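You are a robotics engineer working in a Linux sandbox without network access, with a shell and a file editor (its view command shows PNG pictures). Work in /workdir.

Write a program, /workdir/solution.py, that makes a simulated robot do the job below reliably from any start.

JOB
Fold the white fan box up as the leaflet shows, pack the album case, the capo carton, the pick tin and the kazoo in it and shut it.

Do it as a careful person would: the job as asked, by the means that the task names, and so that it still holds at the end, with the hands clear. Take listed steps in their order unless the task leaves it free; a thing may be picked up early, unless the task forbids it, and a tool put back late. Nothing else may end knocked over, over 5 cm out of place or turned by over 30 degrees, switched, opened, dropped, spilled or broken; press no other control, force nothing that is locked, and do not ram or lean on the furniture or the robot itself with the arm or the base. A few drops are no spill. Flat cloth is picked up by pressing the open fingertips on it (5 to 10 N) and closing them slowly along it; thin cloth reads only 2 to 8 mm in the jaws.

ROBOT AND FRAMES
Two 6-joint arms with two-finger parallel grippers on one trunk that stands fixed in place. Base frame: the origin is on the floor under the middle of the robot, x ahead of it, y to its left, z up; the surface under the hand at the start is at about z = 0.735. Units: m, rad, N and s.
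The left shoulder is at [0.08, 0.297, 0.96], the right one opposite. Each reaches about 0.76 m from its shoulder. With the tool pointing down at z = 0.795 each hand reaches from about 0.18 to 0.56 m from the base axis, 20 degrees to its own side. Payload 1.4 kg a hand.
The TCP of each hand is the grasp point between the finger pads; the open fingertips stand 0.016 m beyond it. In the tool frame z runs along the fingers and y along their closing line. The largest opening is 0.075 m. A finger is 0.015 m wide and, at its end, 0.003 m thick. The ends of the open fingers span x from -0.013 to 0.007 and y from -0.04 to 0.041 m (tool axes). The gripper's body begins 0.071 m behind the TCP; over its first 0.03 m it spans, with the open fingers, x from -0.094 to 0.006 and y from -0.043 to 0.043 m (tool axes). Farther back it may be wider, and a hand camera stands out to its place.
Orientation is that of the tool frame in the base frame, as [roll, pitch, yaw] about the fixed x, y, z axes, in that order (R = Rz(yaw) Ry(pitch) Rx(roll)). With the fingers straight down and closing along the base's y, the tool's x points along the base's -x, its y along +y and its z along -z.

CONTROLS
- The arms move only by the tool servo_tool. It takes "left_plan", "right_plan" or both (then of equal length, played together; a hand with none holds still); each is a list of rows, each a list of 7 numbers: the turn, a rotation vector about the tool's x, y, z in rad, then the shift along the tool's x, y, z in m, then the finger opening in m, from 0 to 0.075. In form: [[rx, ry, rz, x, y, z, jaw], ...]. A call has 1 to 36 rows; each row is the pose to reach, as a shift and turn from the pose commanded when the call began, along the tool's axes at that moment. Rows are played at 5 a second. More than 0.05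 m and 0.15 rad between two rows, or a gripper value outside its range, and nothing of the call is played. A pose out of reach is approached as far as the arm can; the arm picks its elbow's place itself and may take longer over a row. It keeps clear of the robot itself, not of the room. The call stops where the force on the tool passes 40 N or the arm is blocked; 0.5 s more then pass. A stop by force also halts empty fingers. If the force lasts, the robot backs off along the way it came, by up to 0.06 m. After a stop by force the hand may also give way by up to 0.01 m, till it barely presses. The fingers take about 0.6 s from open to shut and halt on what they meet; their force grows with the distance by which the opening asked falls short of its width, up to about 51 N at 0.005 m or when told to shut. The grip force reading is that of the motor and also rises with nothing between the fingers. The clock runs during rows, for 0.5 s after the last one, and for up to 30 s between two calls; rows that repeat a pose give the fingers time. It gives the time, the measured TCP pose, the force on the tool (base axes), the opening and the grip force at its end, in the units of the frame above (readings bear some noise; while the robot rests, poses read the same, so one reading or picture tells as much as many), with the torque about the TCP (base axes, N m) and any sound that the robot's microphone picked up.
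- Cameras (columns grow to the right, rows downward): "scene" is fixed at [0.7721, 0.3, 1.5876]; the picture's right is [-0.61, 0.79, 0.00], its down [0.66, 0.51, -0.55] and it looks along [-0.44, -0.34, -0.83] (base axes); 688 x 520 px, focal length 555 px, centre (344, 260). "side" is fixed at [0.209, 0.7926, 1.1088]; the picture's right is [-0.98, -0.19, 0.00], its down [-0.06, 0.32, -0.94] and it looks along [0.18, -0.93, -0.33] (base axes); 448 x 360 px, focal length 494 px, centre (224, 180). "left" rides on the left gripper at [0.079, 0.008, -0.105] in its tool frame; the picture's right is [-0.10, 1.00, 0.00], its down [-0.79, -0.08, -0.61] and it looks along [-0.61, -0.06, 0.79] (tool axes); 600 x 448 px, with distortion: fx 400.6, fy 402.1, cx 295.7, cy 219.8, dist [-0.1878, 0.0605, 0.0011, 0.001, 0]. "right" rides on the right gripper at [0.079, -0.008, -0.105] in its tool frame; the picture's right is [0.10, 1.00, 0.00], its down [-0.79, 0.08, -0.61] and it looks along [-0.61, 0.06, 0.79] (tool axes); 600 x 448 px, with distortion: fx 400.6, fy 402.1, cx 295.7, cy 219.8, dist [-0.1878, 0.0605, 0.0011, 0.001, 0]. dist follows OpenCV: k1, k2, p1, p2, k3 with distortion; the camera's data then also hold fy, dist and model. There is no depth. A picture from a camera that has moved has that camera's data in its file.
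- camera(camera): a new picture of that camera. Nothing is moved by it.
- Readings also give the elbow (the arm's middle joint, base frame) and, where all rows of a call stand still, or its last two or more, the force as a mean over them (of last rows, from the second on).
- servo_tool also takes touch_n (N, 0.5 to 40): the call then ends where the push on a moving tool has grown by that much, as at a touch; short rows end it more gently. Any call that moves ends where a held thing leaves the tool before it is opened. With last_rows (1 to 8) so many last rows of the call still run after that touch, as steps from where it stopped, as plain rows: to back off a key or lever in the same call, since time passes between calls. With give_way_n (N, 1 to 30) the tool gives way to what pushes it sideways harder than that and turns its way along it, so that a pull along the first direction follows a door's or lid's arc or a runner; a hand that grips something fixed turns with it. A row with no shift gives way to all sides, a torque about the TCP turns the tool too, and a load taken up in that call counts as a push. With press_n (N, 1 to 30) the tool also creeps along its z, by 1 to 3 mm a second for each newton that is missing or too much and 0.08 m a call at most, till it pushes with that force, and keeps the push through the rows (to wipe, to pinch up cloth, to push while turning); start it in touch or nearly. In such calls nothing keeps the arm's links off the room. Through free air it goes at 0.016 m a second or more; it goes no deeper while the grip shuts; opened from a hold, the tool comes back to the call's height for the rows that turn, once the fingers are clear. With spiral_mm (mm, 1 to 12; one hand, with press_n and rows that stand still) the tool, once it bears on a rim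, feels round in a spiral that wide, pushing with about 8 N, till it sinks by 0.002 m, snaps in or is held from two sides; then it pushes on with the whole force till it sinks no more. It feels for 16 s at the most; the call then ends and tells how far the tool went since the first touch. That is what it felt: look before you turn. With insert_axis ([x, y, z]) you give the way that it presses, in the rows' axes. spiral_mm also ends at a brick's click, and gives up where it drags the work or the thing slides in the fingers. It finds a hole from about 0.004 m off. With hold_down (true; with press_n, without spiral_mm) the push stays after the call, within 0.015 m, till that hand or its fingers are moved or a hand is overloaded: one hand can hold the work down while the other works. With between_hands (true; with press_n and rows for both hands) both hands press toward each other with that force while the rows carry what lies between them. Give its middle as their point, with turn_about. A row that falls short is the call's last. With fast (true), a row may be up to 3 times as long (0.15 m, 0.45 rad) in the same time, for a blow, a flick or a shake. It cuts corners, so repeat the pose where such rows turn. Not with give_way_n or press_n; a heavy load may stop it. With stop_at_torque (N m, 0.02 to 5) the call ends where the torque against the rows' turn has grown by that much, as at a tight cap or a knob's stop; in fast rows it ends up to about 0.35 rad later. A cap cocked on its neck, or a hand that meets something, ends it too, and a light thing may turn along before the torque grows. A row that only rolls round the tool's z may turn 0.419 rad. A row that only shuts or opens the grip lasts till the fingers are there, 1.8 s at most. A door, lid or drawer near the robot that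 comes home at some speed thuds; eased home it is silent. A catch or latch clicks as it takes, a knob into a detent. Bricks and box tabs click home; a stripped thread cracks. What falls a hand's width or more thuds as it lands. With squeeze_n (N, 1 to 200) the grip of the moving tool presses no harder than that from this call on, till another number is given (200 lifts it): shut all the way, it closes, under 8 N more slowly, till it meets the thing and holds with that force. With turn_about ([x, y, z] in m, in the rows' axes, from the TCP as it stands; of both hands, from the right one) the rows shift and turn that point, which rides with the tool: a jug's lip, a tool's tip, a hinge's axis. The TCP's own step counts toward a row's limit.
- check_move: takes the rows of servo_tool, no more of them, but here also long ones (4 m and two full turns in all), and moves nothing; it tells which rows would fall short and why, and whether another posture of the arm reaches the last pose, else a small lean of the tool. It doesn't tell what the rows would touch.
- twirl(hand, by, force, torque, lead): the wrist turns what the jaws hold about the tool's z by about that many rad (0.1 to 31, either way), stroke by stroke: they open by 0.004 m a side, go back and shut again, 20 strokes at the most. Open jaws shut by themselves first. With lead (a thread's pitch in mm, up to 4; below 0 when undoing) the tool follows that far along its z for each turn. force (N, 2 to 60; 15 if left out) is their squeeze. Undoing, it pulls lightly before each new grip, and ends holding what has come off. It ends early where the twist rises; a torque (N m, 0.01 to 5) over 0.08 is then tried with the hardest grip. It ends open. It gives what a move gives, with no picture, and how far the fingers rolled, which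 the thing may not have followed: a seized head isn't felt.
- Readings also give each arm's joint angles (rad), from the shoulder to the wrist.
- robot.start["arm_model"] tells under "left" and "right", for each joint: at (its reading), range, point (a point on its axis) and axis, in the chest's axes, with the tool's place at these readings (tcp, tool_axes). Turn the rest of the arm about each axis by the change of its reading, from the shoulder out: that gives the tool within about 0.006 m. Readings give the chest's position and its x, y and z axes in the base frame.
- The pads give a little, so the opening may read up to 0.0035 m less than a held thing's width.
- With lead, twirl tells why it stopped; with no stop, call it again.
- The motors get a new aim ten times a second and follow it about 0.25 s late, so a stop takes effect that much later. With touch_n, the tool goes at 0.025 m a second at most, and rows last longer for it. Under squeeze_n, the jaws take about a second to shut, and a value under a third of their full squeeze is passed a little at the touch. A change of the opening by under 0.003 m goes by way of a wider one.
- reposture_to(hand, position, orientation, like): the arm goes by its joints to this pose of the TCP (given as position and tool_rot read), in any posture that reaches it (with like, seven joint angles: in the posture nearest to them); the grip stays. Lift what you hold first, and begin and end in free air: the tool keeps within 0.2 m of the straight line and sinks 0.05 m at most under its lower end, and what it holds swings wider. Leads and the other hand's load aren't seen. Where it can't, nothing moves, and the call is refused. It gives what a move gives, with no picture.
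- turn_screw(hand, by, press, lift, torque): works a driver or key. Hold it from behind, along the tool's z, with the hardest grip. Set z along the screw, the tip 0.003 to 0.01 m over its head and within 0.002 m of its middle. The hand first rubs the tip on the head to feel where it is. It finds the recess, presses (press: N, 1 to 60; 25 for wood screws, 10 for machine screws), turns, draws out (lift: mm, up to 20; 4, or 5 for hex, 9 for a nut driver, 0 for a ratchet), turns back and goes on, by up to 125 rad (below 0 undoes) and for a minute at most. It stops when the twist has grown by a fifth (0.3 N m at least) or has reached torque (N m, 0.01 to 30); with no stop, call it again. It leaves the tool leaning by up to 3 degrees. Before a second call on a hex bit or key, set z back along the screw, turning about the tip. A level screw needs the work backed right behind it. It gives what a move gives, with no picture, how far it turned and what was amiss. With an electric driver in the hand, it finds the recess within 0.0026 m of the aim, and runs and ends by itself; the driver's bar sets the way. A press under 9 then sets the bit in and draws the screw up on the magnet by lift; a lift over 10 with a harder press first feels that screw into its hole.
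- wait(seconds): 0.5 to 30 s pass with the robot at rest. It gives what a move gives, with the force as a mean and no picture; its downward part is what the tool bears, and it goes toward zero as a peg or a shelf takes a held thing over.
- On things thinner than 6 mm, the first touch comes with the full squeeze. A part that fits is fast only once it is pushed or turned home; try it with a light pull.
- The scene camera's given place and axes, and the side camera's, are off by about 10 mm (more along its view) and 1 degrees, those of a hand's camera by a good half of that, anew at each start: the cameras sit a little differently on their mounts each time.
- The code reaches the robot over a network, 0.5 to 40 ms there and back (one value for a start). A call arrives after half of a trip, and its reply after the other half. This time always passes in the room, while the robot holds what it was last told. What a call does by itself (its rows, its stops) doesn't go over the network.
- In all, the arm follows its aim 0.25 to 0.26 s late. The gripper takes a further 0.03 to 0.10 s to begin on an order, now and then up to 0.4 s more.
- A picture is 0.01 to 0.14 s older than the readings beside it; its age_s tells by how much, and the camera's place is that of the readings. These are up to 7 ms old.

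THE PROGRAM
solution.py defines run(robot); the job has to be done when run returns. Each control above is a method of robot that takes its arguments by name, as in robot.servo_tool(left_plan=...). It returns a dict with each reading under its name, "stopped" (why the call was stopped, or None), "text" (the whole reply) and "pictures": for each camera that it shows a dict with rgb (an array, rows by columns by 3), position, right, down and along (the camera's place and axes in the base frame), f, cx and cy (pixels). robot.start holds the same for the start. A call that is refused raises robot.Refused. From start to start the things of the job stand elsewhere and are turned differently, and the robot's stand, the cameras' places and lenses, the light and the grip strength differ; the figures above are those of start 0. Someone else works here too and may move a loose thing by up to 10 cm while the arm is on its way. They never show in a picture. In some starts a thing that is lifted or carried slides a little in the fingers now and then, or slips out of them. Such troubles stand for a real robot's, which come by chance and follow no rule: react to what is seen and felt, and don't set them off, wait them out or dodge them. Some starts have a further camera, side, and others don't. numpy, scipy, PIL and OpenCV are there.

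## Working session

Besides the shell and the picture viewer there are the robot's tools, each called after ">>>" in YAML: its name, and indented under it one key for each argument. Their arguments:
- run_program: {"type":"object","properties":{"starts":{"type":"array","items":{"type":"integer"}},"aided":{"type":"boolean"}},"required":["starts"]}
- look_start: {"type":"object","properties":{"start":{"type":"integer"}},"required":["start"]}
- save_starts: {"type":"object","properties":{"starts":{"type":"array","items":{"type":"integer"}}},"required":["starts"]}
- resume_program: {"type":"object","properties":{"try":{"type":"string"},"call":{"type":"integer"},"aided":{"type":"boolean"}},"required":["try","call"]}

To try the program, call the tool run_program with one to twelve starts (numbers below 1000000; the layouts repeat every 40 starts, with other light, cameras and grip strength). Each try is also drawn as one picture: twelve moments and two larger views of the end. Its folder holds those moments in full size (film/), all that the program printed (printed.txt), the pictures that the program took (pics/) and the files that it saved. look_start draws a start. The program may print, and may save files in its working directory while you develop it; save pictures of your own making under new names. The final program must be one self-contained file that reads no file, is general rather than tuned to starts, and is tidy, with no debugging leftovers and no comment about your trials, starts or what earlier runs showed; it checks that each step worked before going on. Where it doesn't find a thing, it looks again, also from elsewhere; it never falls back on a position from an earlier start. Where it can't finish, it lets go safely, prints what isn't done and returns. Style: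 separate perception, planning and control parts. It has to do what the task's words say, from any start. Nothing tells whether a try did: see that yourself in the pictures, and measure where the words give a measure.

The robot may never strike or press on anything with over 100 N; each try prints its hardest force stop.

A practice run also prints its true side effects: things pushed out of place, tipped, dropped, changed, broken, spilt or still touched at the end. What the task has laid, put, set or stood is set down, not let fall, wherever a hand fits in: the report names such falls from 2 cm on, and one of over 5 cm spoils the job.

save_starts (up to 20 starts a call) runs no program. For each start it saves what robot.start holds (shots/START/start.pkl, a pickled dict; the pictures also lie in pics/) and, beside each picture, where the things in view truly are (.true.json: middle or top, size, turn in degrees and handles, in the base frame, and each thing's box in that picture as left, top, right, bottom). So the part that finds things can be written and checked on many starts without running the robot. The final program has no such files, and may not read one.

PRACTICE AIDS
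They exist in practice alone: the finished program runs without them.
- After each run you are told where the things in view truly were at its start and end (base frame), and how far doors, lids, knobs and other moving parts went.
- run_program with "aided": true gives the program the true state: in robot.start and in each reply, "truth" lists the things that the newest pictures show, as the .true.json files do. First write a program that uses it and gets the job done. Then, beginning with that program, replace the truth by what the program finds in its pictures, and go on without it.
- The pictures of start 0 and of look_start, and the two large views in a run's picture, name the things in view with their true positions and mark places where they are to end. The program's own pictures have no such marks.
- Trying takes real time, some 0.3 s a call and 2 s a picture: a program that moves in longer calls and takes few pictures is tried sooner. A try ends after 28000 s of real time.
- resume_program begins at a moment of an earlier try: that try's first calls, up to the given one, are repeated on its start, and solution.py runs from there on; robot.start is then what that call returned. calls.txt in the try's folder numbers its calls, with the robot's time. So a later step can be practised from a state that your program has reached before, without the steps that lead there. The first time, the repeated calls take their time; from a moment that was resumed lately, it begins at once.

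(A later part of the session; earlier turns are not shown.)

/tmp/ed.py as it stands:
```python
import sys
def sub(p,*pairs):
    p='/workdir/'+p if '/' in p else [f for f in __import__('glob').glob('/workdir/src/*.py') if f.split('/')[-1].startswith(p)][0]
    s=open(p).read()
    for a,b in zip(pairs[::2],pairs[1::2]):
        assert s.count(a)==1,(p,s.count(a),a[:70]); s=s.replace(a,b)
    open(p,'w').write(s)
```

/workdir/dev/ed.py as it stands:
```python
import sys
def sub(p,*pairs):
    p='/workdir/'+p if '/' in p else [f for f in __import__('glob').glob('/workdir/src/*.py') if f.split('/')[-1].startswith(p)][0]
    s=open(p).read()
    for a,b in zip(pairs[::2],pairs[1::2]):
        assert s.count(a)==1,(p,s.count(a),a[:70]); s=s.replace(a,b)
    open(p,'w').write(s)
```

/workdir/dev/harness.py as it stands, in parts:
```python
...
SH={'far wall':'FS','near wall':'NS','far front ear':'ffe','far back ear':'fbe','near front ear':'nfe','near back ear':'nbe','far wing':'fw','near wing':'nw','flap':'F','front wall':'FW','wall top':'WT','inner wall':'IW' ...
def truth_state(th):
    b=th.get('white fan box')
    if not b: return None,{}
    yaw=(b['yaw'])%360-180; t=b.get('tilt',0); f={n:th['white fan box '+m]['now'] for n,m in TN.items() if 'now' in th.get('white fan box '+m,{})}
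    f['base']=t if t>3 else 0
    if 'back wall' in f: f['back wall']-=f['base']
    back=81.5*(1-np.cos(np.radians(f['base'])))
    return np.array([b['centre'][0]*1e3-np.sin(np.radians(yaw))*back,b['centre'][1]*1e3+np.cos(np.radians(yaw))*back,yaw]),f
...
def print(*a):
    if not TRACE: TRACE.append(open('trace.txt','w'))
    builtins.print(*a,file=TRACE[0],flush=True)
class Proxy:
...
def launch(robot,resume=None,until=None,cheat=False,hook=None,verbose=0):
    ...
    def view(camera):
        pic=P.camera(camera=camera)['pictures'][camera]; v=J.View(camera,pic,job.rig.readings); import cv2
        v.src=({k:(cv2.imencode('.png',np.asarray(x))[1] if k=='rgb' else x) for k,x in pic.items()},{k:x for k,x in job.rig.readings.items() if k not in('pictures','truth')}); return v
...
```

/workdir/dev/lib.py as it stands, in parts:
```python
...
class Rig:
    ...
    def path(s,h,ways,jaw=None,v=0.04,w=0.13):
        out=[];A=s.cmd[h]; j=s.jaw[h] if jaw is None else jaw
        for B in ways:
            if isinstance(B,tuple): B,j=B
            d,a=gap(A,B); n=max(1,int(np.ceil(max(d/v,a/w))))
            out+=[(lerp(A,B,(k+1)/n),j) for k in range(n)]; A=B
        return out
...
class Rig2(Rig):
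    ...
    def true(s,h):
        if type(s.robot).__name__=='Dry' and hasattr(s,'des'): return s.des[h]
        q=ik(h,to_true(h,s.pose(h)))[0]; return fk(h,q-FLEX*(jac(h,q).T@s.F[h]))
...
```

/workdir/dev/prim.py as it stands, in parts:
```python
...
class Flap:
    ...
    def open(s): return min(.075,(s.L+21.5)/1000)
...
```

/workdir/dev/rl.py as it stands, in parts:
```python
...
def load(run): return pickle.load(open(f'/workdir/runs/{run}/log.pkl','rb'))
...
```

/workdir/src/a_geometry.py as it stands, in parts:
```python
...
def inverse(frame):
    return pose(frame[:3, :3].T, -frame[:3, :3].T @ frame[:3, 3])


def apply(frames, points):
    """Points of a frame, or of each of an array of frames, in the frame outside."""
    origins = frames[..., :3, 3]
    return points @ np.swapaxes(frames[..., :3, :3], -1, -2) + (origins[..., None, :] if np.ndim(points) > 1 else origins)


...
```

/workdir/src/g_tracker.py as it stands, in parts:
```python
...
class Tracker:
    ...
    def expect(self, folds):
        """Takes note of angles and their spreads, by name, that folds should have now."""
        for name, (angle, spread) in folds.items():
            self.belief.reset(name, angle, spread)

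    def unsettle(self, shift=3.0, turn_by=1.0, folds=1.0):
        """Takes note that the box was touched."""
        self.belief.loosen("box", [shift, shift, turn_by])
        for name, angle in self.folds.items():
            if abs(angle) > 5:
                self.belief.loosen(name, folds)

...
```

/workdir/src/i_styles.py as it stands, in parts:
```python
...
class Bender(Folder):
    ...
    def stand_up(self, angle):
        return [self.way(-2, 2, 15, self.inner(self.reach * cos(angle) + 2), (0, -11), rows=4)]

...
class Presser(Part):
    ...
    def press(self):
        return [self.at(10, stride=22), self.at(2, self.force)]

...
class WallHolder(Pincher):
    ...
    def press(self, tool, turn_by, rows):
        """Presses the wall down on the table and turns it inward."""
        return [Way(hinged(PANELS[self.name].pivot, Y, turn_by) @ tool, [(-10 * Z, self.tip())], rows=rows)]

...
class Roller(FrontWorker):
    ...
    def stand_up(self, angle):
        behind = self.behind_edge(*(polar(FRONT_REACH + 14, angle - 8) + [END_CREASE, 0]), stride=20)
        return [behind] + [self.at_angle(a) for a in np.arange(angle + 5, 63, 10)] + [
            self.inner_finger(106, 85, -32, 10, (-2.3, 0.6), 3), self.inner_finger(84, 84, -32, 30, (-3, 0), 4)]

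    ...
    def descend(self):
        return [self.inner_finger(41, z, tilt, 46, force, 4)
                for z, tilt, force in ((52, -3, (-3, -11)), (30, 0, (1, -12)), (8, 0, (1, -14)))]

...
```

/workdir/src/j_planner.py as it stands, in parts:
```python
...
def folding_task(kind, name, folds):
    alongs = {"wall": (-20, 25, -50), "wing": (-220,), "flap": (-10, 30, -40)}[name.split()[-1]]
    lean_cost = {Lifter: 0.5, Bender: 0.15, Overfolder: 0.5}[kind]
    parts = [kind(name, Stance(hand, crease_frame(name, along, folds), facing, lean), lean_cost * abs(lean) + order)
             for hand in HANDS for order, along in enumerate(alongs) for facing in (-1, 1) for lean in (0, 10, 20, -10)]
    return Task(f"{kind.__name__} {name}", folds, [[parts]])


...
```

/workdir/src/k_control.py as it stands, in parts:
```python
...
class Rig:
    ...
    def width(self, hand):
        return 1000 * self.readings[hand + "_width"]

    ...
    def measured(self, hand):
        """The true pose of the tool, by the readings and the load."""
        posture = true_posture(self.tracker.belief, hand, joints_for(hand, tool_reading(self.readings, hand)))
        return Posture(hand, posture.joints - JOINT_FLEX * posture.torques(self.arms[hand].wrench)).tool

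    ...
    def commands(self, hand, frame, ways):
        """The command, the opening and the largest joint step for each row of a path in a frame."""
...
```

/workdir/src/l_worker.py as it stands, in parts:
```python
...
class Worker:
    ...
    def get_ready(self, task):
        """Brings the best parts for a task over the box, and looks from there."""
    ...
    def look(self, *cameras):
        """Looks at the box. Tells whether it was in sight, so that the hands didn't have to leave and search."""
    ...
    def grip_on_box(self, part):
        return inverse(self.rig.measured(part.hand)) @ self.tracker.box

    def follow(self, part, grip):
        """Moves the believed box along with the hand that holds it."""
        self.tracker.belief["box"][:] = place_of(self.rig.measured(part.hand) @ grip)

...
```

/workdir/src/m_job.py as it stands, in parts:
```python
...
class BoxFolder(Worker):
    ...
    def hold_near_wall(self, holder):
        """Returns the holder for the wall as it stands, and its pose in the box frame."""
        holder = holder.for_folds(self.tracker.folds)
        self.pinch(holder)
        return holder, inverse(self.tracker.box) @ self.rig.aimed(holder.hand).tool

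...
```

>>> run_program:
  starts: [0,1,2]
  aided: true

```text
start 0: the program ran to its end; ended at 284 s after 89 calls; force stops 0; side effects: none; picture: runs/064_start0/film.png
truly, at the start (base frame, m): white fan box middle [0.335, -0.064, 0.736], turned -172.0 degrees; album case middle [0.357, 0.255, 0.754], turned -84.0 degrees; white fan box inside top [0.335, -0.066, 0.738], turned -172.0 degrees; capo carton middle [0.432, 0.265, 0.755], turned -81.0 degrees; pick tin middle [0.279, 0.245, 0.753], turned -87.0 degrees; kazoo middle [0.501, 0.274, 0.756], turned -86.0 degrees; white fan box right side middle [0.218, -0.081, 0.736], turned to 0.0 degrees (shut 90.0, open 0.0); white fan box front wall middle [0.32, 0.043, 0.736], turned to -0.0 degrees (shut 90.0, open 0.0); white fan box right front ear middle [0.203, 0.026, 0.736], turned to -0.0 degrees (shut 90.0, open 0.0); white fan box wall top middle [0.316, 0.073, 0.736], turned to -0.0 degrees (shut 90.0, open 0.0); white fan box inner wall middle [0.312, 0.102, 0.736], turned to 0.0 degrees (shut 90.0, open 0.0); white fan box right back ear middle [0.233, -0.187, 0.736], turned to 0.0 degrees (shut 90.0, open 0.0); white fan box back wall middle [0.35, -0.171, 0.736], turned to -0.0 degrees (shut 90.0, open 0.0); white fan box left side middle [0.452, -0.048, 0.736], turned to 0.0 degrees (shut 90.0, open 0.0); white fan box left front ear middle [0.437, 0.059, 0.736], turned to -0.0 degrees (shut 90.0, open 0.0); goods board middle [0.39, 0.259, 0.739], turned -82.0 degrees
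truly, at the end (base frame, m): white fan box middle [0.319, -0.064, 0.736], turned -170.0 degrees; album case middle [0.357, 0.255, 0.754], turned -84.0 degrees; white fan box inside top [0.319, -0.065, 0.738], turned -170.0 degrees; capo carton middle [0.432, 0.265, 0.755], turned -81.0 degrees; pick tin middle [0.279, 0.245, 0.753], turned -87.0 degrees; kazoo middle [0.501, 0.274, 0.756], turned -86.0 degrees; white fan box left side middle [0.413, -0.047, 0.763], turned to 82.5 degrees (shut 90.0, open 0.0); white fan box left back ear middle [0.432, -0.152, 0.763], turned to 0.0 degrees (shut 90.0, open 0.0); white fan box left front ear middle [0.393, 0.059, 0.763], turned to 0.0 degrees (shut 90.0, open 0.0); white fan box back wall middle [0.338, -0.17, 0.736], turned to 0.0 degrees (shut 90.0, open 0.0); white fan box front wall middle [0.3, 0.043, 0.737], turned to 0.2 degrees (shut 90.0, open 0.0); white fan box wall top middle [0.294, 0.072, 0.737], turned to -0.0 degrees (shut 90.0, open 0.0); white fan box left lid wing middle [0.463, -0.256, 0.737], turned to 0.1 degrees (shut 90.0, open 0.0); white fan box right side middle [0.203, -0.085, 0.737], turned to 0.2 degrees (shut 90.0, open 0.0); white fan box inner wall middle [0.289, 0.101, 0.737], turned to 0.0 degrees (shut 90.0, open 0.0); white fan box lid middle [0.357, -0.271, 0.736], turned to -0.0 degrees (shut 90.0, open 0.0)
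truly, parts that move: white fan box right side turns from 90 (shut) to 0 (open) degrees: 0 at the start, 0 to 0.3 on the way, 0.2 at the end; white fan box front wall turns from 90 (shut) to 0 (open) degrees: -0 at the start, -0 to 0.3 on the way, 0.2 at the end; white fan box right front ear turns from 90 (shut) to 0 (open) degrees: -0 at the start, -0 to -0 on the way, -0 at the end; white fan box wall top turns from 90 (shut) to 0 (open) degrees: -0 at the start, -0 to 0.1 on the way, -0 at the end; white fan box inner wall turns from 90 (shut) to 0 (open) degrees: 0 at the start, 0 to 0.1 on the way, 0 at the end; white fan box right back ear turns from 90 (shut) to 0 (open) degrees: 0 at the start, 0 to 0.4 on the way, 0.3 at the end; white fan box back wall turns from 90 (shut) to 0 (open) degrees: -0 at the start, -0 to 0.1 on the way, 0 at the end; white fan box left side turns from 90 (shut) to 0 (open) degrees: 0 at the start, 0 to 138.8 on the way, 82.5 at the end
EXC Unfinished("the step with the far wall didn't succeed") ['step:72', 'insist:232']

start 1: the program ran to its end; ended at 317 s after 95 calls; force stops 0; side effects: none; picture: runs/064_start1/film.png
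truly, at the start (base frame, m): white fan box middle [0.456, -0.089, 0.736], turned -164.0 degrees; album case middle [0.408, 0.248, 0.754], turned -84.0 degrees; white fan box inside top [0.456, -0.09, 0.738], turned -164.0 degrees; capo carton middle [0.483, 0.257, 0.755], turned -81.0 degrees; pick tin middle [0.33, 0.238, 0.753], turned -87.0 degrees; kazoo middle [0.553, 0.265, 0.756], turned -87.0 degrees; white fan box right front ear middle [0.312, -0.018, 0.736], turned to -0.0 degrees (shut 90.0, open 0.0); white fan box right side middle [0.342, -0.122, 0.736], turned to 0.0 degrees (shut 90.0, open 0.0); white fan box front wall middle [0.426, 0.015, 0.736], turned to -0.0 degrees (shut 90.0, open 0.0); white fan box wall top middle [0.417, 0.044, 0.736], turned to -0.0 degrees (shut 90.0, open 0.0); white fan box inner wall middle [0.409, 0.072, 0.736], turned to -0.0 degrees (shut 90.0, open 0.0); white fan box right back ear middle [0.373, -0.225, 0.736], turned to 0.0 degrees (shut 90.0, open 0.0); goods board middle [0.441, 0.252, 0.739], turned -83.0 degrees; white fan box back wall middle [0.486, -0.193, 0.736], turned to -0.0 degrees (shut 90.0, open 0.0); white fan box left front ear middle [0.539, 0.048, 0.736], turned to -0.0 degrees (shut 90.0, open 0.0); white fan box left side middle [0.569, -0.055, 0.736], turned to 0.0 degrees (shut 90.0, open 0.0)
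truly, at the end (base frame, m): white fan box middle [0.356, -0.14, 0.736], turned -164.0 degrees; album case middle [0.408, 0.248, 0.754], turned -84.0 degrees; white fan box inside top [0.357, -0.142, 0.738], turned -164.0 degrees; capo carton middle [0.483, 0.257, 0.755], turned -81.0 degrees; pick tin middle [0.33, 0.238, 0.753], turned -87.0 degrees; kazoo middle [0.553, 0.265, 0.756], turned -87.0 degrees; white fan box left side middle [0.447, -0.114, 0.763], turned to 82.2 degrees (shut 90.0, open 0.0); white fan box left back ear middle [0.478, -0.217, 0.763], turned to -1.1 degrees (shut 90.0, open 0.0); white fan box left front ear middle [0.418, -0.01, 0.763], turned to -1.1 degrees (shut 90.0, open 0.0); white fan box back wall middle [0.386, -0.244, 0.736], turned to 0.0 degrees (shut 90.0, open 0.0); white fan box front wall middle [0.326, -0.036, 0.737], turned to 0.2 degrees (shut 90.0, open 0.0); white fan box wall top middle [0.318, -0.008, 0.737], turned to -0.1 degrees (shut 90.0, open 0.0); white fan box left lid wing middle [0.519, -0.317, 0.737], turned to 0.1 degrees (shut 90.0, open 0.0); white fan box right side middle [0.243, -0.173, 0.737], turned to 1.0 degrees (shut 90.0, open 0.0); white fan box inner wall middle [0.31, 0.021, 0.737], turned to -0.0 degrees (shut 90.0, open 0.0); white fan box lid middle [0.415, -0.343, 0.736], turned to -0.0 degrees (shut 90.0, open 0.0)
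truly, parts that move: white fan box right front ear turns from 90 (shut) to 0 (open) degrees: -0 at the start, -0 to -0 on the way, -0 at the end; white fan box right side turns from 90 (shut) to 0 (open) degrees: 0 at the start, 0 to 1.6 on the way, 1 at the end; white fan box front wall turns from 90 (shut) to 0 (open) degrees: -0 at the start, -0 to 0.5 on the way, 0.2 at the end; white fan box wall top turns from 90 (shut) to 0 (open) degrees: -0 at the start, -0.1 to -0 on the way, -0.1 at the end; white fan box inner wall turns from 90 (shut) to 0 (open) degrees: -0 at the start, -0 to -0 on the way, -0 at the end; white fan box right back ear turns from 90 (shut) to 0 (open) degrees: 0 at the start, 0 to 0.2 on the way, 0.1 at the end; white fan box back wall turns from 90 (shut) to 0 (open) degrees: -0 at the start, -0 to 0.1 on the way, 0 at the end; white fan box left front ear turns from 90 (shut) to 0 (open) degrees: -0 at the start, -8.2 to -0 on the way, -1.1 at the end
EXC Unfinished("the step with the far wall didn't succeed") ['step:72', 'insist:232']

start 2: the program ran to its end; ended at 381 s after 132 calls; force stops 0; side effects: none; picture: runs/064_start2/film.png
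truly, at the start (base frame, m): white fan box middle [0.492, -0.147, 0.736], turned -147.0 degrees; album case middle [0.506, 0.22, 0.754], turned -91.0 degrees; white fan box inside top [0.493, -0.148, 0.738], turned -147.0 degrees; capo carton middle [0.582, 0.22, 0.755], turned -88.0 degrees; pick tin middle [0.428, 0.22, 0.753], turned -95.0 degrees; kazoo middle [0.652, 0.22, 0.756], turned -94.0 degrees; white fan box right front ear middle [0.334, -0.122, 0.736], turned to -0.0 degrees (shut 90.0, open 0.0); white fan box inner wall middle [0.4, -0.007, 0.736], turned to -0.0 degrees (shut 90.0, open 0.0); white fan box wall top middle [0.416, -0.031, 0.736], turned to -0.0 degrees (shut 90.0, open 0.0); white fan box front wall middle [0.433, -0.056, 0.736], turned to -0.0 degrees (shut 90.0, open 0.0); white fan box right side middle [0.393, -0.212, 0.736], turned to 0.0 degrees (shut 90.0, open 0.0); goods board middle [0.54, 0.22, 0.739], turned -90.0 degrees; white fan box left front ear middle [0.532, 0.008, 0.736], turned to -0.0 degrees (shut 90.0, open 0.0); white fan box right back ear middle [0.453, -0.301, 0.736], turned to 0.0 degrees (shut 90.0, open 0.0); white fan box left side middle [0.591, -0.082, 0.736], turned to 0.0 degrees (shut 90.0, open 0.0); white fan box back wall middle [0.552, -0.237, 0.736], turned to -0.0 degrees (shut 90.0, open 0.0)
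truly, at the end (base frame, m): white fan box middle [0.418, -0.337, 0.736], turned -140.0 degrees; album case middle [0.506, 0.22, 0.754], turned -91.0 degrees; white fan box inside top [0.419, -0.338, 0.738], turned -140.0 degrees; capo carton middle [0.582, 0.22, 0.755], turned -88.0 degrees; pick tin middle [0.428, 0.22, 0.753], turned -95.0 degrees; kazoo middle [0.652, 0.22, 0.756], turned -94.0 degrees; white fan box left side middle [0.491, -0.275, 0.763], turned to 82.3 degrees (shut 90.0, open 0.0); white fan box left back ear middle [0.56, -0.358, 0.763], turned to -0.0 degrees (shut 90.0, open 0.0); white fan box left front ear middle [0.421, -0.193, 0.763], turned to -0.0 degrees (shut 90.0, open 0.0); white fan box back wall middle [0.488, -0.419, 0.736], turned to -0.0 degrees (shut 90.0, open 0.0); white fan box front wall middle [0.348, -0.254, 0.737], turned to 0.2 degrees (shut 90.0, open 0.0); white fan box right side middle [0.342, -0.4, 0.762], turned to 74.3 degrees (shut 90.0, open 0.0); white fan box wall top middle [0.329, -0.231, 0.737], turned to -0.1 degrees (shut 90.0, open 0.0); white fan box right back ear middle [0.412, -0.482, 0.762], turned to -0.2 degrees (shut 90.0, open 0.0); white fan box left lid wing middle [0.638, -0.432, 0.737], turned to 0.9 degrees (shut 90.0, open 0.0); white fan box inner wall middle [0.31, -0.208, 0.737], turned to -0.1 degrees (shut 90.0, open 0.0)
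truly, parts that move: white fan box right front ear turns from 90 (shut) to 0 (open) degrees: -0 at the start, -0.5 to -0 on the way, -0.4 at the end; white fan box inner wall turns from 90 (shut) to 0 (open) degrees: -0 at the start, -0.1 to -0 on the way, -0.1 at the end; white fan box wall top turns from 90 (shut) to 0 (open) degrees: -0 at the start, -0.1 to -0 on the way, -0.1 at the end; white fan box front wall turns from 90 (shut) to 0 (open) degrees: -0 at the start, -0 to 0.8 on the way, 0.2 at the end; white fan box right side turns from 90 (shut) to 0 (open) degrees: 0 at the start, 0 to 129 on the way, 74.3 at the end; white fan box left front ear turns from 90 (shut) to 0 (open) degrees: -0 at the start, -8.1 to 0.6 on the way, -0 at the end; white fan box right back ear turns from 90 (shut) to 0 (open) degrees: 0 at the start, -0.2 to 0.4 on the way, -0.2 at the end; white fan box left side turns from 90 (shut) to 0 (open) degrees: 0 at the start, 0 to 138.6 on the way, 82.3 at the end
EXC Unfinished("the step with the far wall didn't succeed") ['step:72', 'insist:232']
```

```bash
cd /workdir; cat dev/dry_all.txt | cut -c1-250; for r in runs/064_*; do echo $r; grep -v "^ \[[0-9]\] " $r/trace.txt | cut -c1-170 | head -90; done
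```

```text
19 e340 by92 [ 471. -325.   -7.] |fw >422,-270,-7 |nw >445,-220,-20 |nbe |fbe |ffe >395,-220,-0 |nfe |fw |iw |bw |nw >420,-170,10 |fw |f |t |l {'go_to:arms': 2} calls 210 pics 90 t35
20 e190 by159 [ 436. -204.   12.] |fw |nw >395,-220,0 |nbe |fbe |ffe |nfe |fw |iw |bw |nw |fw |f |t |l {} calls 198 pics 83 t39
23 e240 by236 [415. -66.   1.] |fw |nw >395,-145,0 |nbe |fbe |ffe |nfe |fw |iw |bw |nw |fw |f |t |l {} calls 196 pics 84 t47
24 e190 by220 [ 421. -135.    7.] |fw |nw >395,-170,0 |nbe |fbe |ffe |nfe |fw |iw |bw |nw |fw |f |t |l {} calls 199 pics 84 t55
28 e290 by87 [ 494. -272.  -23.] |fw |nw >395,-245,0 |nbe |fbe |ffe |nfe |fw |iw >395,-145,10 |bw |nw |fw |f |t |l {'fold_ear:arms': 10} calls 205 pics 85 t50
32 e190 by151 [ 333. -164.   18.] |fw |nw >395,-220,0 |nbe |fbe |ffe |nfe |fw |iw |bw |nw |fw |f |t |l {} calls 196 pics 83 t35
33 e240 by220 [ 477. -200.  -32.] |nw |fw |nbe |fbe >395,-195,-20 |ffe |nfe |fw |iw |bw |nw >395,-170,10 |fw |f |t |l {'go_to:arms': -4, 'raise_front_wall:plater': 1} calls 201 pics 86 t53
34 e290 by220 [ 543. -138.  -29.] |fw >447,-144,-29 |nw |nbe |fbe |ffe >420,-145,10 |nfe |fw |iw |bw |nw |fw |f |t |l {} calls 201 pics 87 t51
35 e340 by195 [ 555. -207.  -29.] |fw >472,-295,-29 |nw |nbe >420,-195,10 |fbe |ffe |nfe |fw |iw >395,-120,20 |bw |nw |fw |f |t |l >420,-95,10 {} calls 209 pics 90 t43
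36 e290 by170 [ 423. -185.  -24.] |fw |nw |nbe >420,-195,10 |fbe |ffe |nfe |fw |iw >395,-120,20 |bw |nw |fw |f |t |l >420,-95,10 {} calls 205 pics 88 t42
37 e240 by170 [ 423. -205.   17.] |fw |nw >395,-220,0 |nbe |fbe |ffe |nfe |fw |iw |bw |nw |fw |f |t |l {} calls 197 pics 83 t38
38 e190 by76 [ 382. -326.    6.] |fw |nw |nbe |fbe |ffe |nfe >395,-245,-10 |fw |iw |bw |nw >395,-220,-0 |fw |f |t |l {'lift:plater': -2, 'roll_inner_wall:arms': 6} calls 201 pics 85 t26
39 e140 by170 [ 321. -197.    0.] |fw |nw >395,-220,0 |nbe |fbe |ffe |nfe |fw |iw |bw |nw |fw |f |t |l {} calls 196 pics 83 t36
runs/064_start0
far wall @25 t46
   Lifter-r(f1 l0)
 [32] r box [330 -67   9] e[-1.9 -1.7  0.8] FS=9/10
 [36] r box [327 -67   9] e[-1.8 -1.3  1. ] FS=18/19
 [40] r box [323 -67   9] e[-0.9 -1.3  0.4] FS=31/32
   Bender-r(f1 l0)
 [46] r box [326 -65  10] e[-1.7 -0.6  0.8] FS=78/80
   Overfolder-r(f1 l0)
EXC Unfinished("the step with the far wall didn't succeed") ['step:72', 'insist:232']
end @ 89
runs/064_start1
far wall @25 t45
  carry to [ 370. -145.   20.]
   Lifter-r(f1 l0)
 [44] r box [ 365 -140   14] e[-2.8 -4.9 -0.1] FS=13/15
 [48] r box [ 361 -141   14] e[-3.4 -5.5 -1.2] FS=27/28
 [52] r box [ 358 -142   14] e[-4.  -5.3 -0.8] FS=39/38
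   Bender-r(f1 l0)
 [58] r box [ 359 -142   15] e[-3.3 -4.5 -0.5] FS=77/78
   Overfolder-r(f1 l0)
 [70] r box [ 356 -144   15] e[-3.  -6.  -1.1] FS=82/82
EXC Unfinished("the step with the far wall didn't succeed") ['step:72', 'insist:232']
end @ 95
runs/064_start2
near wall @25 t43
  carry to [ 420. -345.   30.]
   Lifter-r(f1 l0)
 [49] r box [ 427 -308   39] e[-2.9  2.  -0.3] NS=17/16
 [53] r box [ 430 -307   39] e[-2.8  0.7 -0.4] NS=28/28
 [57] r box [ 432 -307   38] e[-2.1  0.8 -0.5] NS=37/37
   Bender-r(f1 l10)
 [65] r box [ 435 -304   38] e[-1.6  1.  -0.9] NS=75/76
far wall @65 t165
   Lifter-r(f-1 l0)
 [72] r box [ 434 -305   38] e[-2.8 -0.   0.1] FS=4/3
 [82] r box [ 425 -314   39] e[-2.3  3.3 -1.3] FS=16/16
 [92] r box [ 419 -319   40] e[-2.6  2.6 -0.1] FS=29/28
 [96] r box [ 417 -322   40] e[-2.7  3.4 -0. ] FS=40/39
   Bender-r(f-1 l0)
 [102] r box [ 421 -323   40] e[-1.   2.3 -0.4] FS=76/76
 [104] r LOST box [ 421 -323   40] e[-1.   2.3 -0.4] 
   Overfolder-r(f-1 l0)
 [111] r box [ 419 -328   40] e[-0.6 -0.2 -0.1] FS=82/82
EXC Unfinished("the step with the far wall didn't succeed") ['step:72', 'insist:232']
end @ 132
```

```bash
cd /workdir; python dev/lc.py 064_start0 46 52 | cut -c1-250; grep -h -A3 "over" runs/05[2-6]_start0/printed.txt | cut -c1-160 | head -30; python - <<'E'
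import json
for t in json.load(open([f for f in __import__('glob').glob('/workdir/shots/0/pics/*scene*.true.json')][0])).get('things',[]) if 0 else []: pass
E
```

```text
47 overfold:61 t125  L tip[ 20. 456. 248.] aim[ 23. 453. 249.] F[ 1.  1. -1.] w75.1 g0 R tip[ 74. -21.  70.] aim[ 76. -21.  70.] F[ 2.  1. -0.] w74.8 g0 | [328. -64.   9.] e [-2. -1.  1.]  
49 overfold:64 t129  L tip[ 21. 455. 248.] aim[ 24. 453. 249.] F[ 0. -1.  1.] w75.1 g0 R tip[ 62. -22.   2.] aim[ 66. -21.   3.] F[ 3.  1. 19.] w57.0 g9 | [329. -63.   9.] e [-2. -1.  1.] FS=98 
50 overfold:68 t135  R tip[ 56. -26.   8.] aim[ 52. -21.   7.] F[-2. -0. 21.] w34.8 g5 | [329. -63.   9.] e [-2. -1.  1.] FS=139 ffe=-8 fbe=-8 
51 overfold:69 t142  R tip[ 56. -25.   8.] aim[ 52. -21.   7.] F[-1.  1. 21.] w34.8 g5 | [329. -63.   9.] e [-2. -1.  1.]  
52 overfold:70 t145  R tip[ 76. -20.  71.] aim[ 76. -21.  70.] F[ 0.  0. -1.] w74.8 g0 | [327. -63.  10.] e [-0. -1. -0.] FS=82 ffe=0 fbe=0 
```

```bash
cd /workdir
PYTHONPATH=dev python - <<'E'
from ed import sub
sub('i_','{"far wall": 88, "near wall": 77}','{"far wall": 77, "near wall": 77}')
sub('j_','''    for name, kinds in (("far wall", (Lifter, Bender, Overfolder)), ("near wall", (Lifter, Bender))):
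        stages[name] = [folding_task(kind, name, {}) for kind in kinds]
''','''    for name in WALLS_UP:
        stages[name] = [folding_task(kind, name, {}) for kind in (Lifter, Bender)]
''')
sub('m_','{"far wall": 83, "near wall": 66, "far wing": 83, "near wing": 83, "flap": 56}','{"far wall": 70, "near wall": 66, "far wing": 83, "near wing": 83, "flap": 56}','(30, 68 if "wall" in name else 55)','(30, 55)')
E
cat > dev/x_roll.py <<'E'
import harness,os
from harness import print,truth_state,SH
import numpy as np
def make(variant):
  def hook(job,J,P):
    from m_job import Way,polar,inverse,apply
    self=job
    def st(tag,roller):
        tb,tf=truth_state(P.th); t=inverse(job.tracker.box)@job.rig.measured('left'); w=job.rig.width('left')
        print(tag,'A',apply(t,roller.tip(-w/2)).round(),'w%.1f'%w,'F',(np.array(job.rig.readings['left_contact_force'])@job.tracker.box[:3,:3]).round(),' '.join(f'{SH[n]}={tf[n]:.0f}' for n in('front wall','wall top','inner wall','far wall','far front ear','near wall','near front ear')))
    def roll_inner_wall():
        roller, holder = self.get_ready(self.planner.stages["inner wall"][0])
        holder, held = self.hold_near_wall(holder)
        self.do((holder, holder.press(held, 93 - holder.angle, 5)))
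        self.tracker.expect({"near wall": (90, 3)}); self.tracker.unsettle(4, 1.5)
        self.look(roller.hand); self.rig.view('scene')
        grip, angle = self.grip_on_box(holder), self.angle("front wall")
        def go(tag,ways): self.do((roller,ways)); self.follow(holder,grip); st(tag,roller)
        go('up',roller.stand_up(angle))
        variant(go,roller,Way,polar,job)
        raise SystemExit
    job.roll_inner_wall=roll_inner_wall
  return hook
E
cat > solution.py <<'E'
import sys; sys.path.insert(0,'/workdir/dev')
import harness,x_roll
def variant(go,r,Way,polar,job):
    roll=r.roll(); go('r45',roll[:3]); go('r90',roll[3:]+[Way(rows=5)])
    f=r.inner_finger
    for k in range(3):
        go('press',[f(41,50,-3,46,(-2,-13),4),Way(rows=3)])
        go('l7',[f(41,57,-3,46,(-1,-7),3),Way(rows=3)])
        go('l4',[f(41,58,-3,46,(-1,-4),3),Way(rows=3)])
        go('l2',[f(41,60,-3,46,(-1,-2),3),Way(rows=3)])
    go('d30',r.descend()[:2]); go('d8',r.descend()[2:])
def run(robot): harness.launch(robot,resume='/workdir/runs/063_start0/inner_wall.pkl',hook=x_roll.make(variant))
E
```

```text
(no output)
```

>>> resume_program:
  try: "063_start0"
  call: 152
  aided: true

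```text
start 0: the program ran to its end; ended at 463 s after 24 calls; force stops 0; side effects: fan box roll is still touched; fan box inner is still touched; fan box right side is still touched; picture: runs/065_start0/film.png
truly, at the start (base frame, m): white fan box middle [0.335, -0.064, 0.736], turned -172.0 degrees; album case middle [0.357, 0.255, 0.754], turned -84.0 degrees; white fan box inside top [0.335, -0.066, 0.738], turned -172.0 degrees; capo carton middle [0.432, 0.265, 0.755], turned -81.0 degrees; pick tin middle [0.279, 0.245, 0.753], turned -87.0 degrees; kazoo middle [0.501, 0.274, 0.756], turned -86.0 degrees; white fan box right side middle [0.218, -0.081, 0.736], turned to 0.0 degrees (shut 90.0, open 0.0); white fan box front wall middle [0.32, 0.043, 0.736], turned to -0.0 degrees (shut 90.0, open 0.0); white fan box right front ear middle [0.203, 0.026, 0.736], turned to -0.0 degrees (shut 90.0, open 0.0); white fan box wall top middle [0.316, 0.073, 0.736], turned to -0.0 degrees (shut 90.0, open 0.0); white fan box inner wall middle [0.312, 0.102, 0.736], turned to 0.0 degrees (shut 90.0, open 0.0); white fan box right back ear middle [0.233, -0.187, 0.736], turned to 0.0 degrees (shut 90.0, open 0.0); white fan box back wall middle [0.35, -0.171, 0.736], turned to -0.0 degrees (shut 90.0, open 0.0); white fan box left side middle [0.452, -0.048, 0.736], turned to 0.0 degrees (shut 90.0, open 0.0); white fan box left front ear middle [0.437, 0.059, 0.736], turned to -0.0 degrees (shut 90.0, open 0.0); goods board middle [0.39, 0.259, 0.739], turned -82.0 degrees
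truly, at the end (base frame, m): white fan box middle [0.422, -0.144, 0.736], turned -175.0 degrees; album case middle [0.357, 0.255, 0.754], turned -84.0 degrees; white fan box inside top [0.422, -0.146, 0.738], turned -175.0 degrees; capo carton middle [0.432, 0.265, 0.755], turned -81.0 degrees; pick tin middle [0.279, 0.245, 0.753], turned -87.0 degrees; kazoo middle [0.501, 0.274, 0.756], turned -86.0 degrees; white fan box inner wall middle [0.418, -0.092, 0.791], turned to 9.6 degrees (shut 90.0, open 0.0); white fan box wall top middle [0.416, -0.063, 0.79], turned to 82.7 degrees (shut 90.0, open 0.0); white fan box right side middle [0.332, -0.151, 0.763], turned to 92.0 degrees (shut 90.0, open 0.0); white fan box right back ear middle [0.367, -0.231, 0.762], turned to 82.8 degrees (shut 90.0, open 0.0); white fan box front wall middle [0.416, -0.061, 0.763], turned to 86.4 degrees (shut 90.0, open 0.0); white fan box left front ear middle [0.481, -0.068, 0.764], turned to 103.1 degrees (shut 90.0, open 0.0); white fan box right front ear middle [0.355, -0.071, 0.762], turned to 89.9 degrees (shut 90.0, open 0.0); white fan box left side middle [0.515, -0.137, 0.763], turned to 87.2 degrees (shut 90.0, open 0.0); white fan box back wall middle [0.431, -0.252, 0.736], turned to 0.0 degrees (shut 90.0, open 0.0); white fan box left back ear middle [0.492, -0.22, 0.764], turned to 83.9 degrees (shut 90.0, open 0.0)
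truly, parts that move: white fan box right side turns from 90 (shut) to 0 (open) degrees: 0 at the start, 0 to 129.5 on the way, 92 at the end; white fan box front wall turns from 90 (shut) to 0 (open) degrees: -0 at the start, -0.3 to 90.5 on the way, 86.4 at the end; white fan box right front ear turns from 90 (shut) to 0 (open) degrees: -0 at the start, -0 to 138.6 on the way, 89.9 at the end; white fan box wall top turns from 90 (shut) to 0 (open) degrees: -0 at the start, -0.1 to 82.7 on the way, 82.7 at the end; white fan box inner wall turns from 90 (shut) to 0 (open) degrees: 0 at the start, 0 to 13.7 on the way, 9.6 at the end; white fan box right back ear turns from 90 (shut) to 0 (open) degrees: 0 at the start, -0.3 to 141.2 on the way, 82.8 at the end; white fan box back wall turns from 90 (shut) to 0 (open) degrees: -0 at the start, -0.6 to 0.5 on the way, 0 at the end; white fan box left side turns from 90 (shut) to 0 (open) degrees: 0 at the start, 0 to 131 on the way, 87.2 at the end
```

```bash
cd /workdir; cat $(ls -d runs/*|tail -1)/trace.txt
```

```text
inner wall @152 t422
 [155] l+r box [ 417 -142    5] e[-2.4  3.2  0.9] FW=46/45 FS=69/69 ffe=78/78 fbe=83/84 NS=75/77 nfe=84/81 nbe=82/83
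   Roller-l(f-1 l18) WallHolder-r(f-1 l33)
 [158] l box [ 419 -141    5] e[-1.9  2.7  1.3] NS=90/92 nfe=84/88
up A [13. 76. 92.] w30.0 F [0. 2. 0.] FW=88 WT=9 IW=4 FS=69 ffe=89 NS=92 nfe=90
r45 A [11. 46. 78.] w30.0 F [-1.  5.  4.] FW=90 WT=40 IW=13 FS=70 ffe=104 NS=92 nfe=90
r90 A [11. 38. 64.] w30.0 F [-0.  2. 13.] FW=90 WT=64 IW=10 FS=78 ffe=114 NS=92 nfe=90
press A [11. 24. 58.] w45.6 F [-2.  1. 13.] FW=90 WT=71 IW=14 FS=83 ffe=116 NS=92 nfe=90
l7 A [13. 26. 60.] w46.2 F [ 3. -3.  4.] FW=90 WT=71 IW=13 FS=83 ffe=116 NS=92 nfe=90
l4 A [13. 27. 62.] w46.2 F [ 0. -1.  2.] FW=89 WT=72 IW=12 FS=82 ffe=114 NS=92 nfe=90
l2 A [12. 29. 64.] w46.2 F [ 1. -1.  1.] FW=87 WT=72 IW=10 FS=82 ffe=110 NS=92 nfe=90
press A [11. 24. 57.] w46.2 F [ 0. -3. 16.] FW=89 WT=74 IW=12 FS=84 ffe=114 NS=92 nfe=90
l7 A [12. 27. 59.] w46.2 F [ 1. -0.  3.] FW=89 WT=74 IW=11 FS=84 ffe=113 NS=92 nfe=90
l4 A [12. 30. 62.] w46.2 F [-0.  0.  1.] FW=86 WT=75 IW=11 FS=83 ffe=107 NS=92 nfe=90
l2 A [12. 32. 66.] w46.2 F [-1. -0.  1.] FW=86 WT=73 IW=8 FS=82 ffe=103 NS=92 nfe=90
press A [11. 26. 57.] w46.2 F [ 1. -2. 17.] FW=88 WT=79 IW=8 FS=86 ffe=107 NS=92 nfe=90
l7 A [12. 30. 58.] w46.2 F [-0. -1.  4.] FW=86 WT=80 IW=9 FS=86 ffe=105 NS=92 nfe=90
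l4 A [11. 32. 61.] w46.2 F [-1.  2.  1.] FW=84 WT=80 IW=9 FS=85 ffe=101 NS=92 nfe=90
l2 A [12. 34. 64.] w45.9 F [ 0. -1.  2.] FW=83 WT=78 IW=8 FS=84 ffe=98 NS=92 nfe=90
d30 A [12. 28. 52.] w45.9 F [-3. -1. 18.] FW=86 WT=82 IW=10 FS=87 ffe=103 NS=92 nfe=90
d8 A [10. 30. 46.] w45.9 F [-4. -0. 27.] FW=86 WT=83 IW=10 FS=87 ffe=103 NS=92 nfe=90
end @ 176
```

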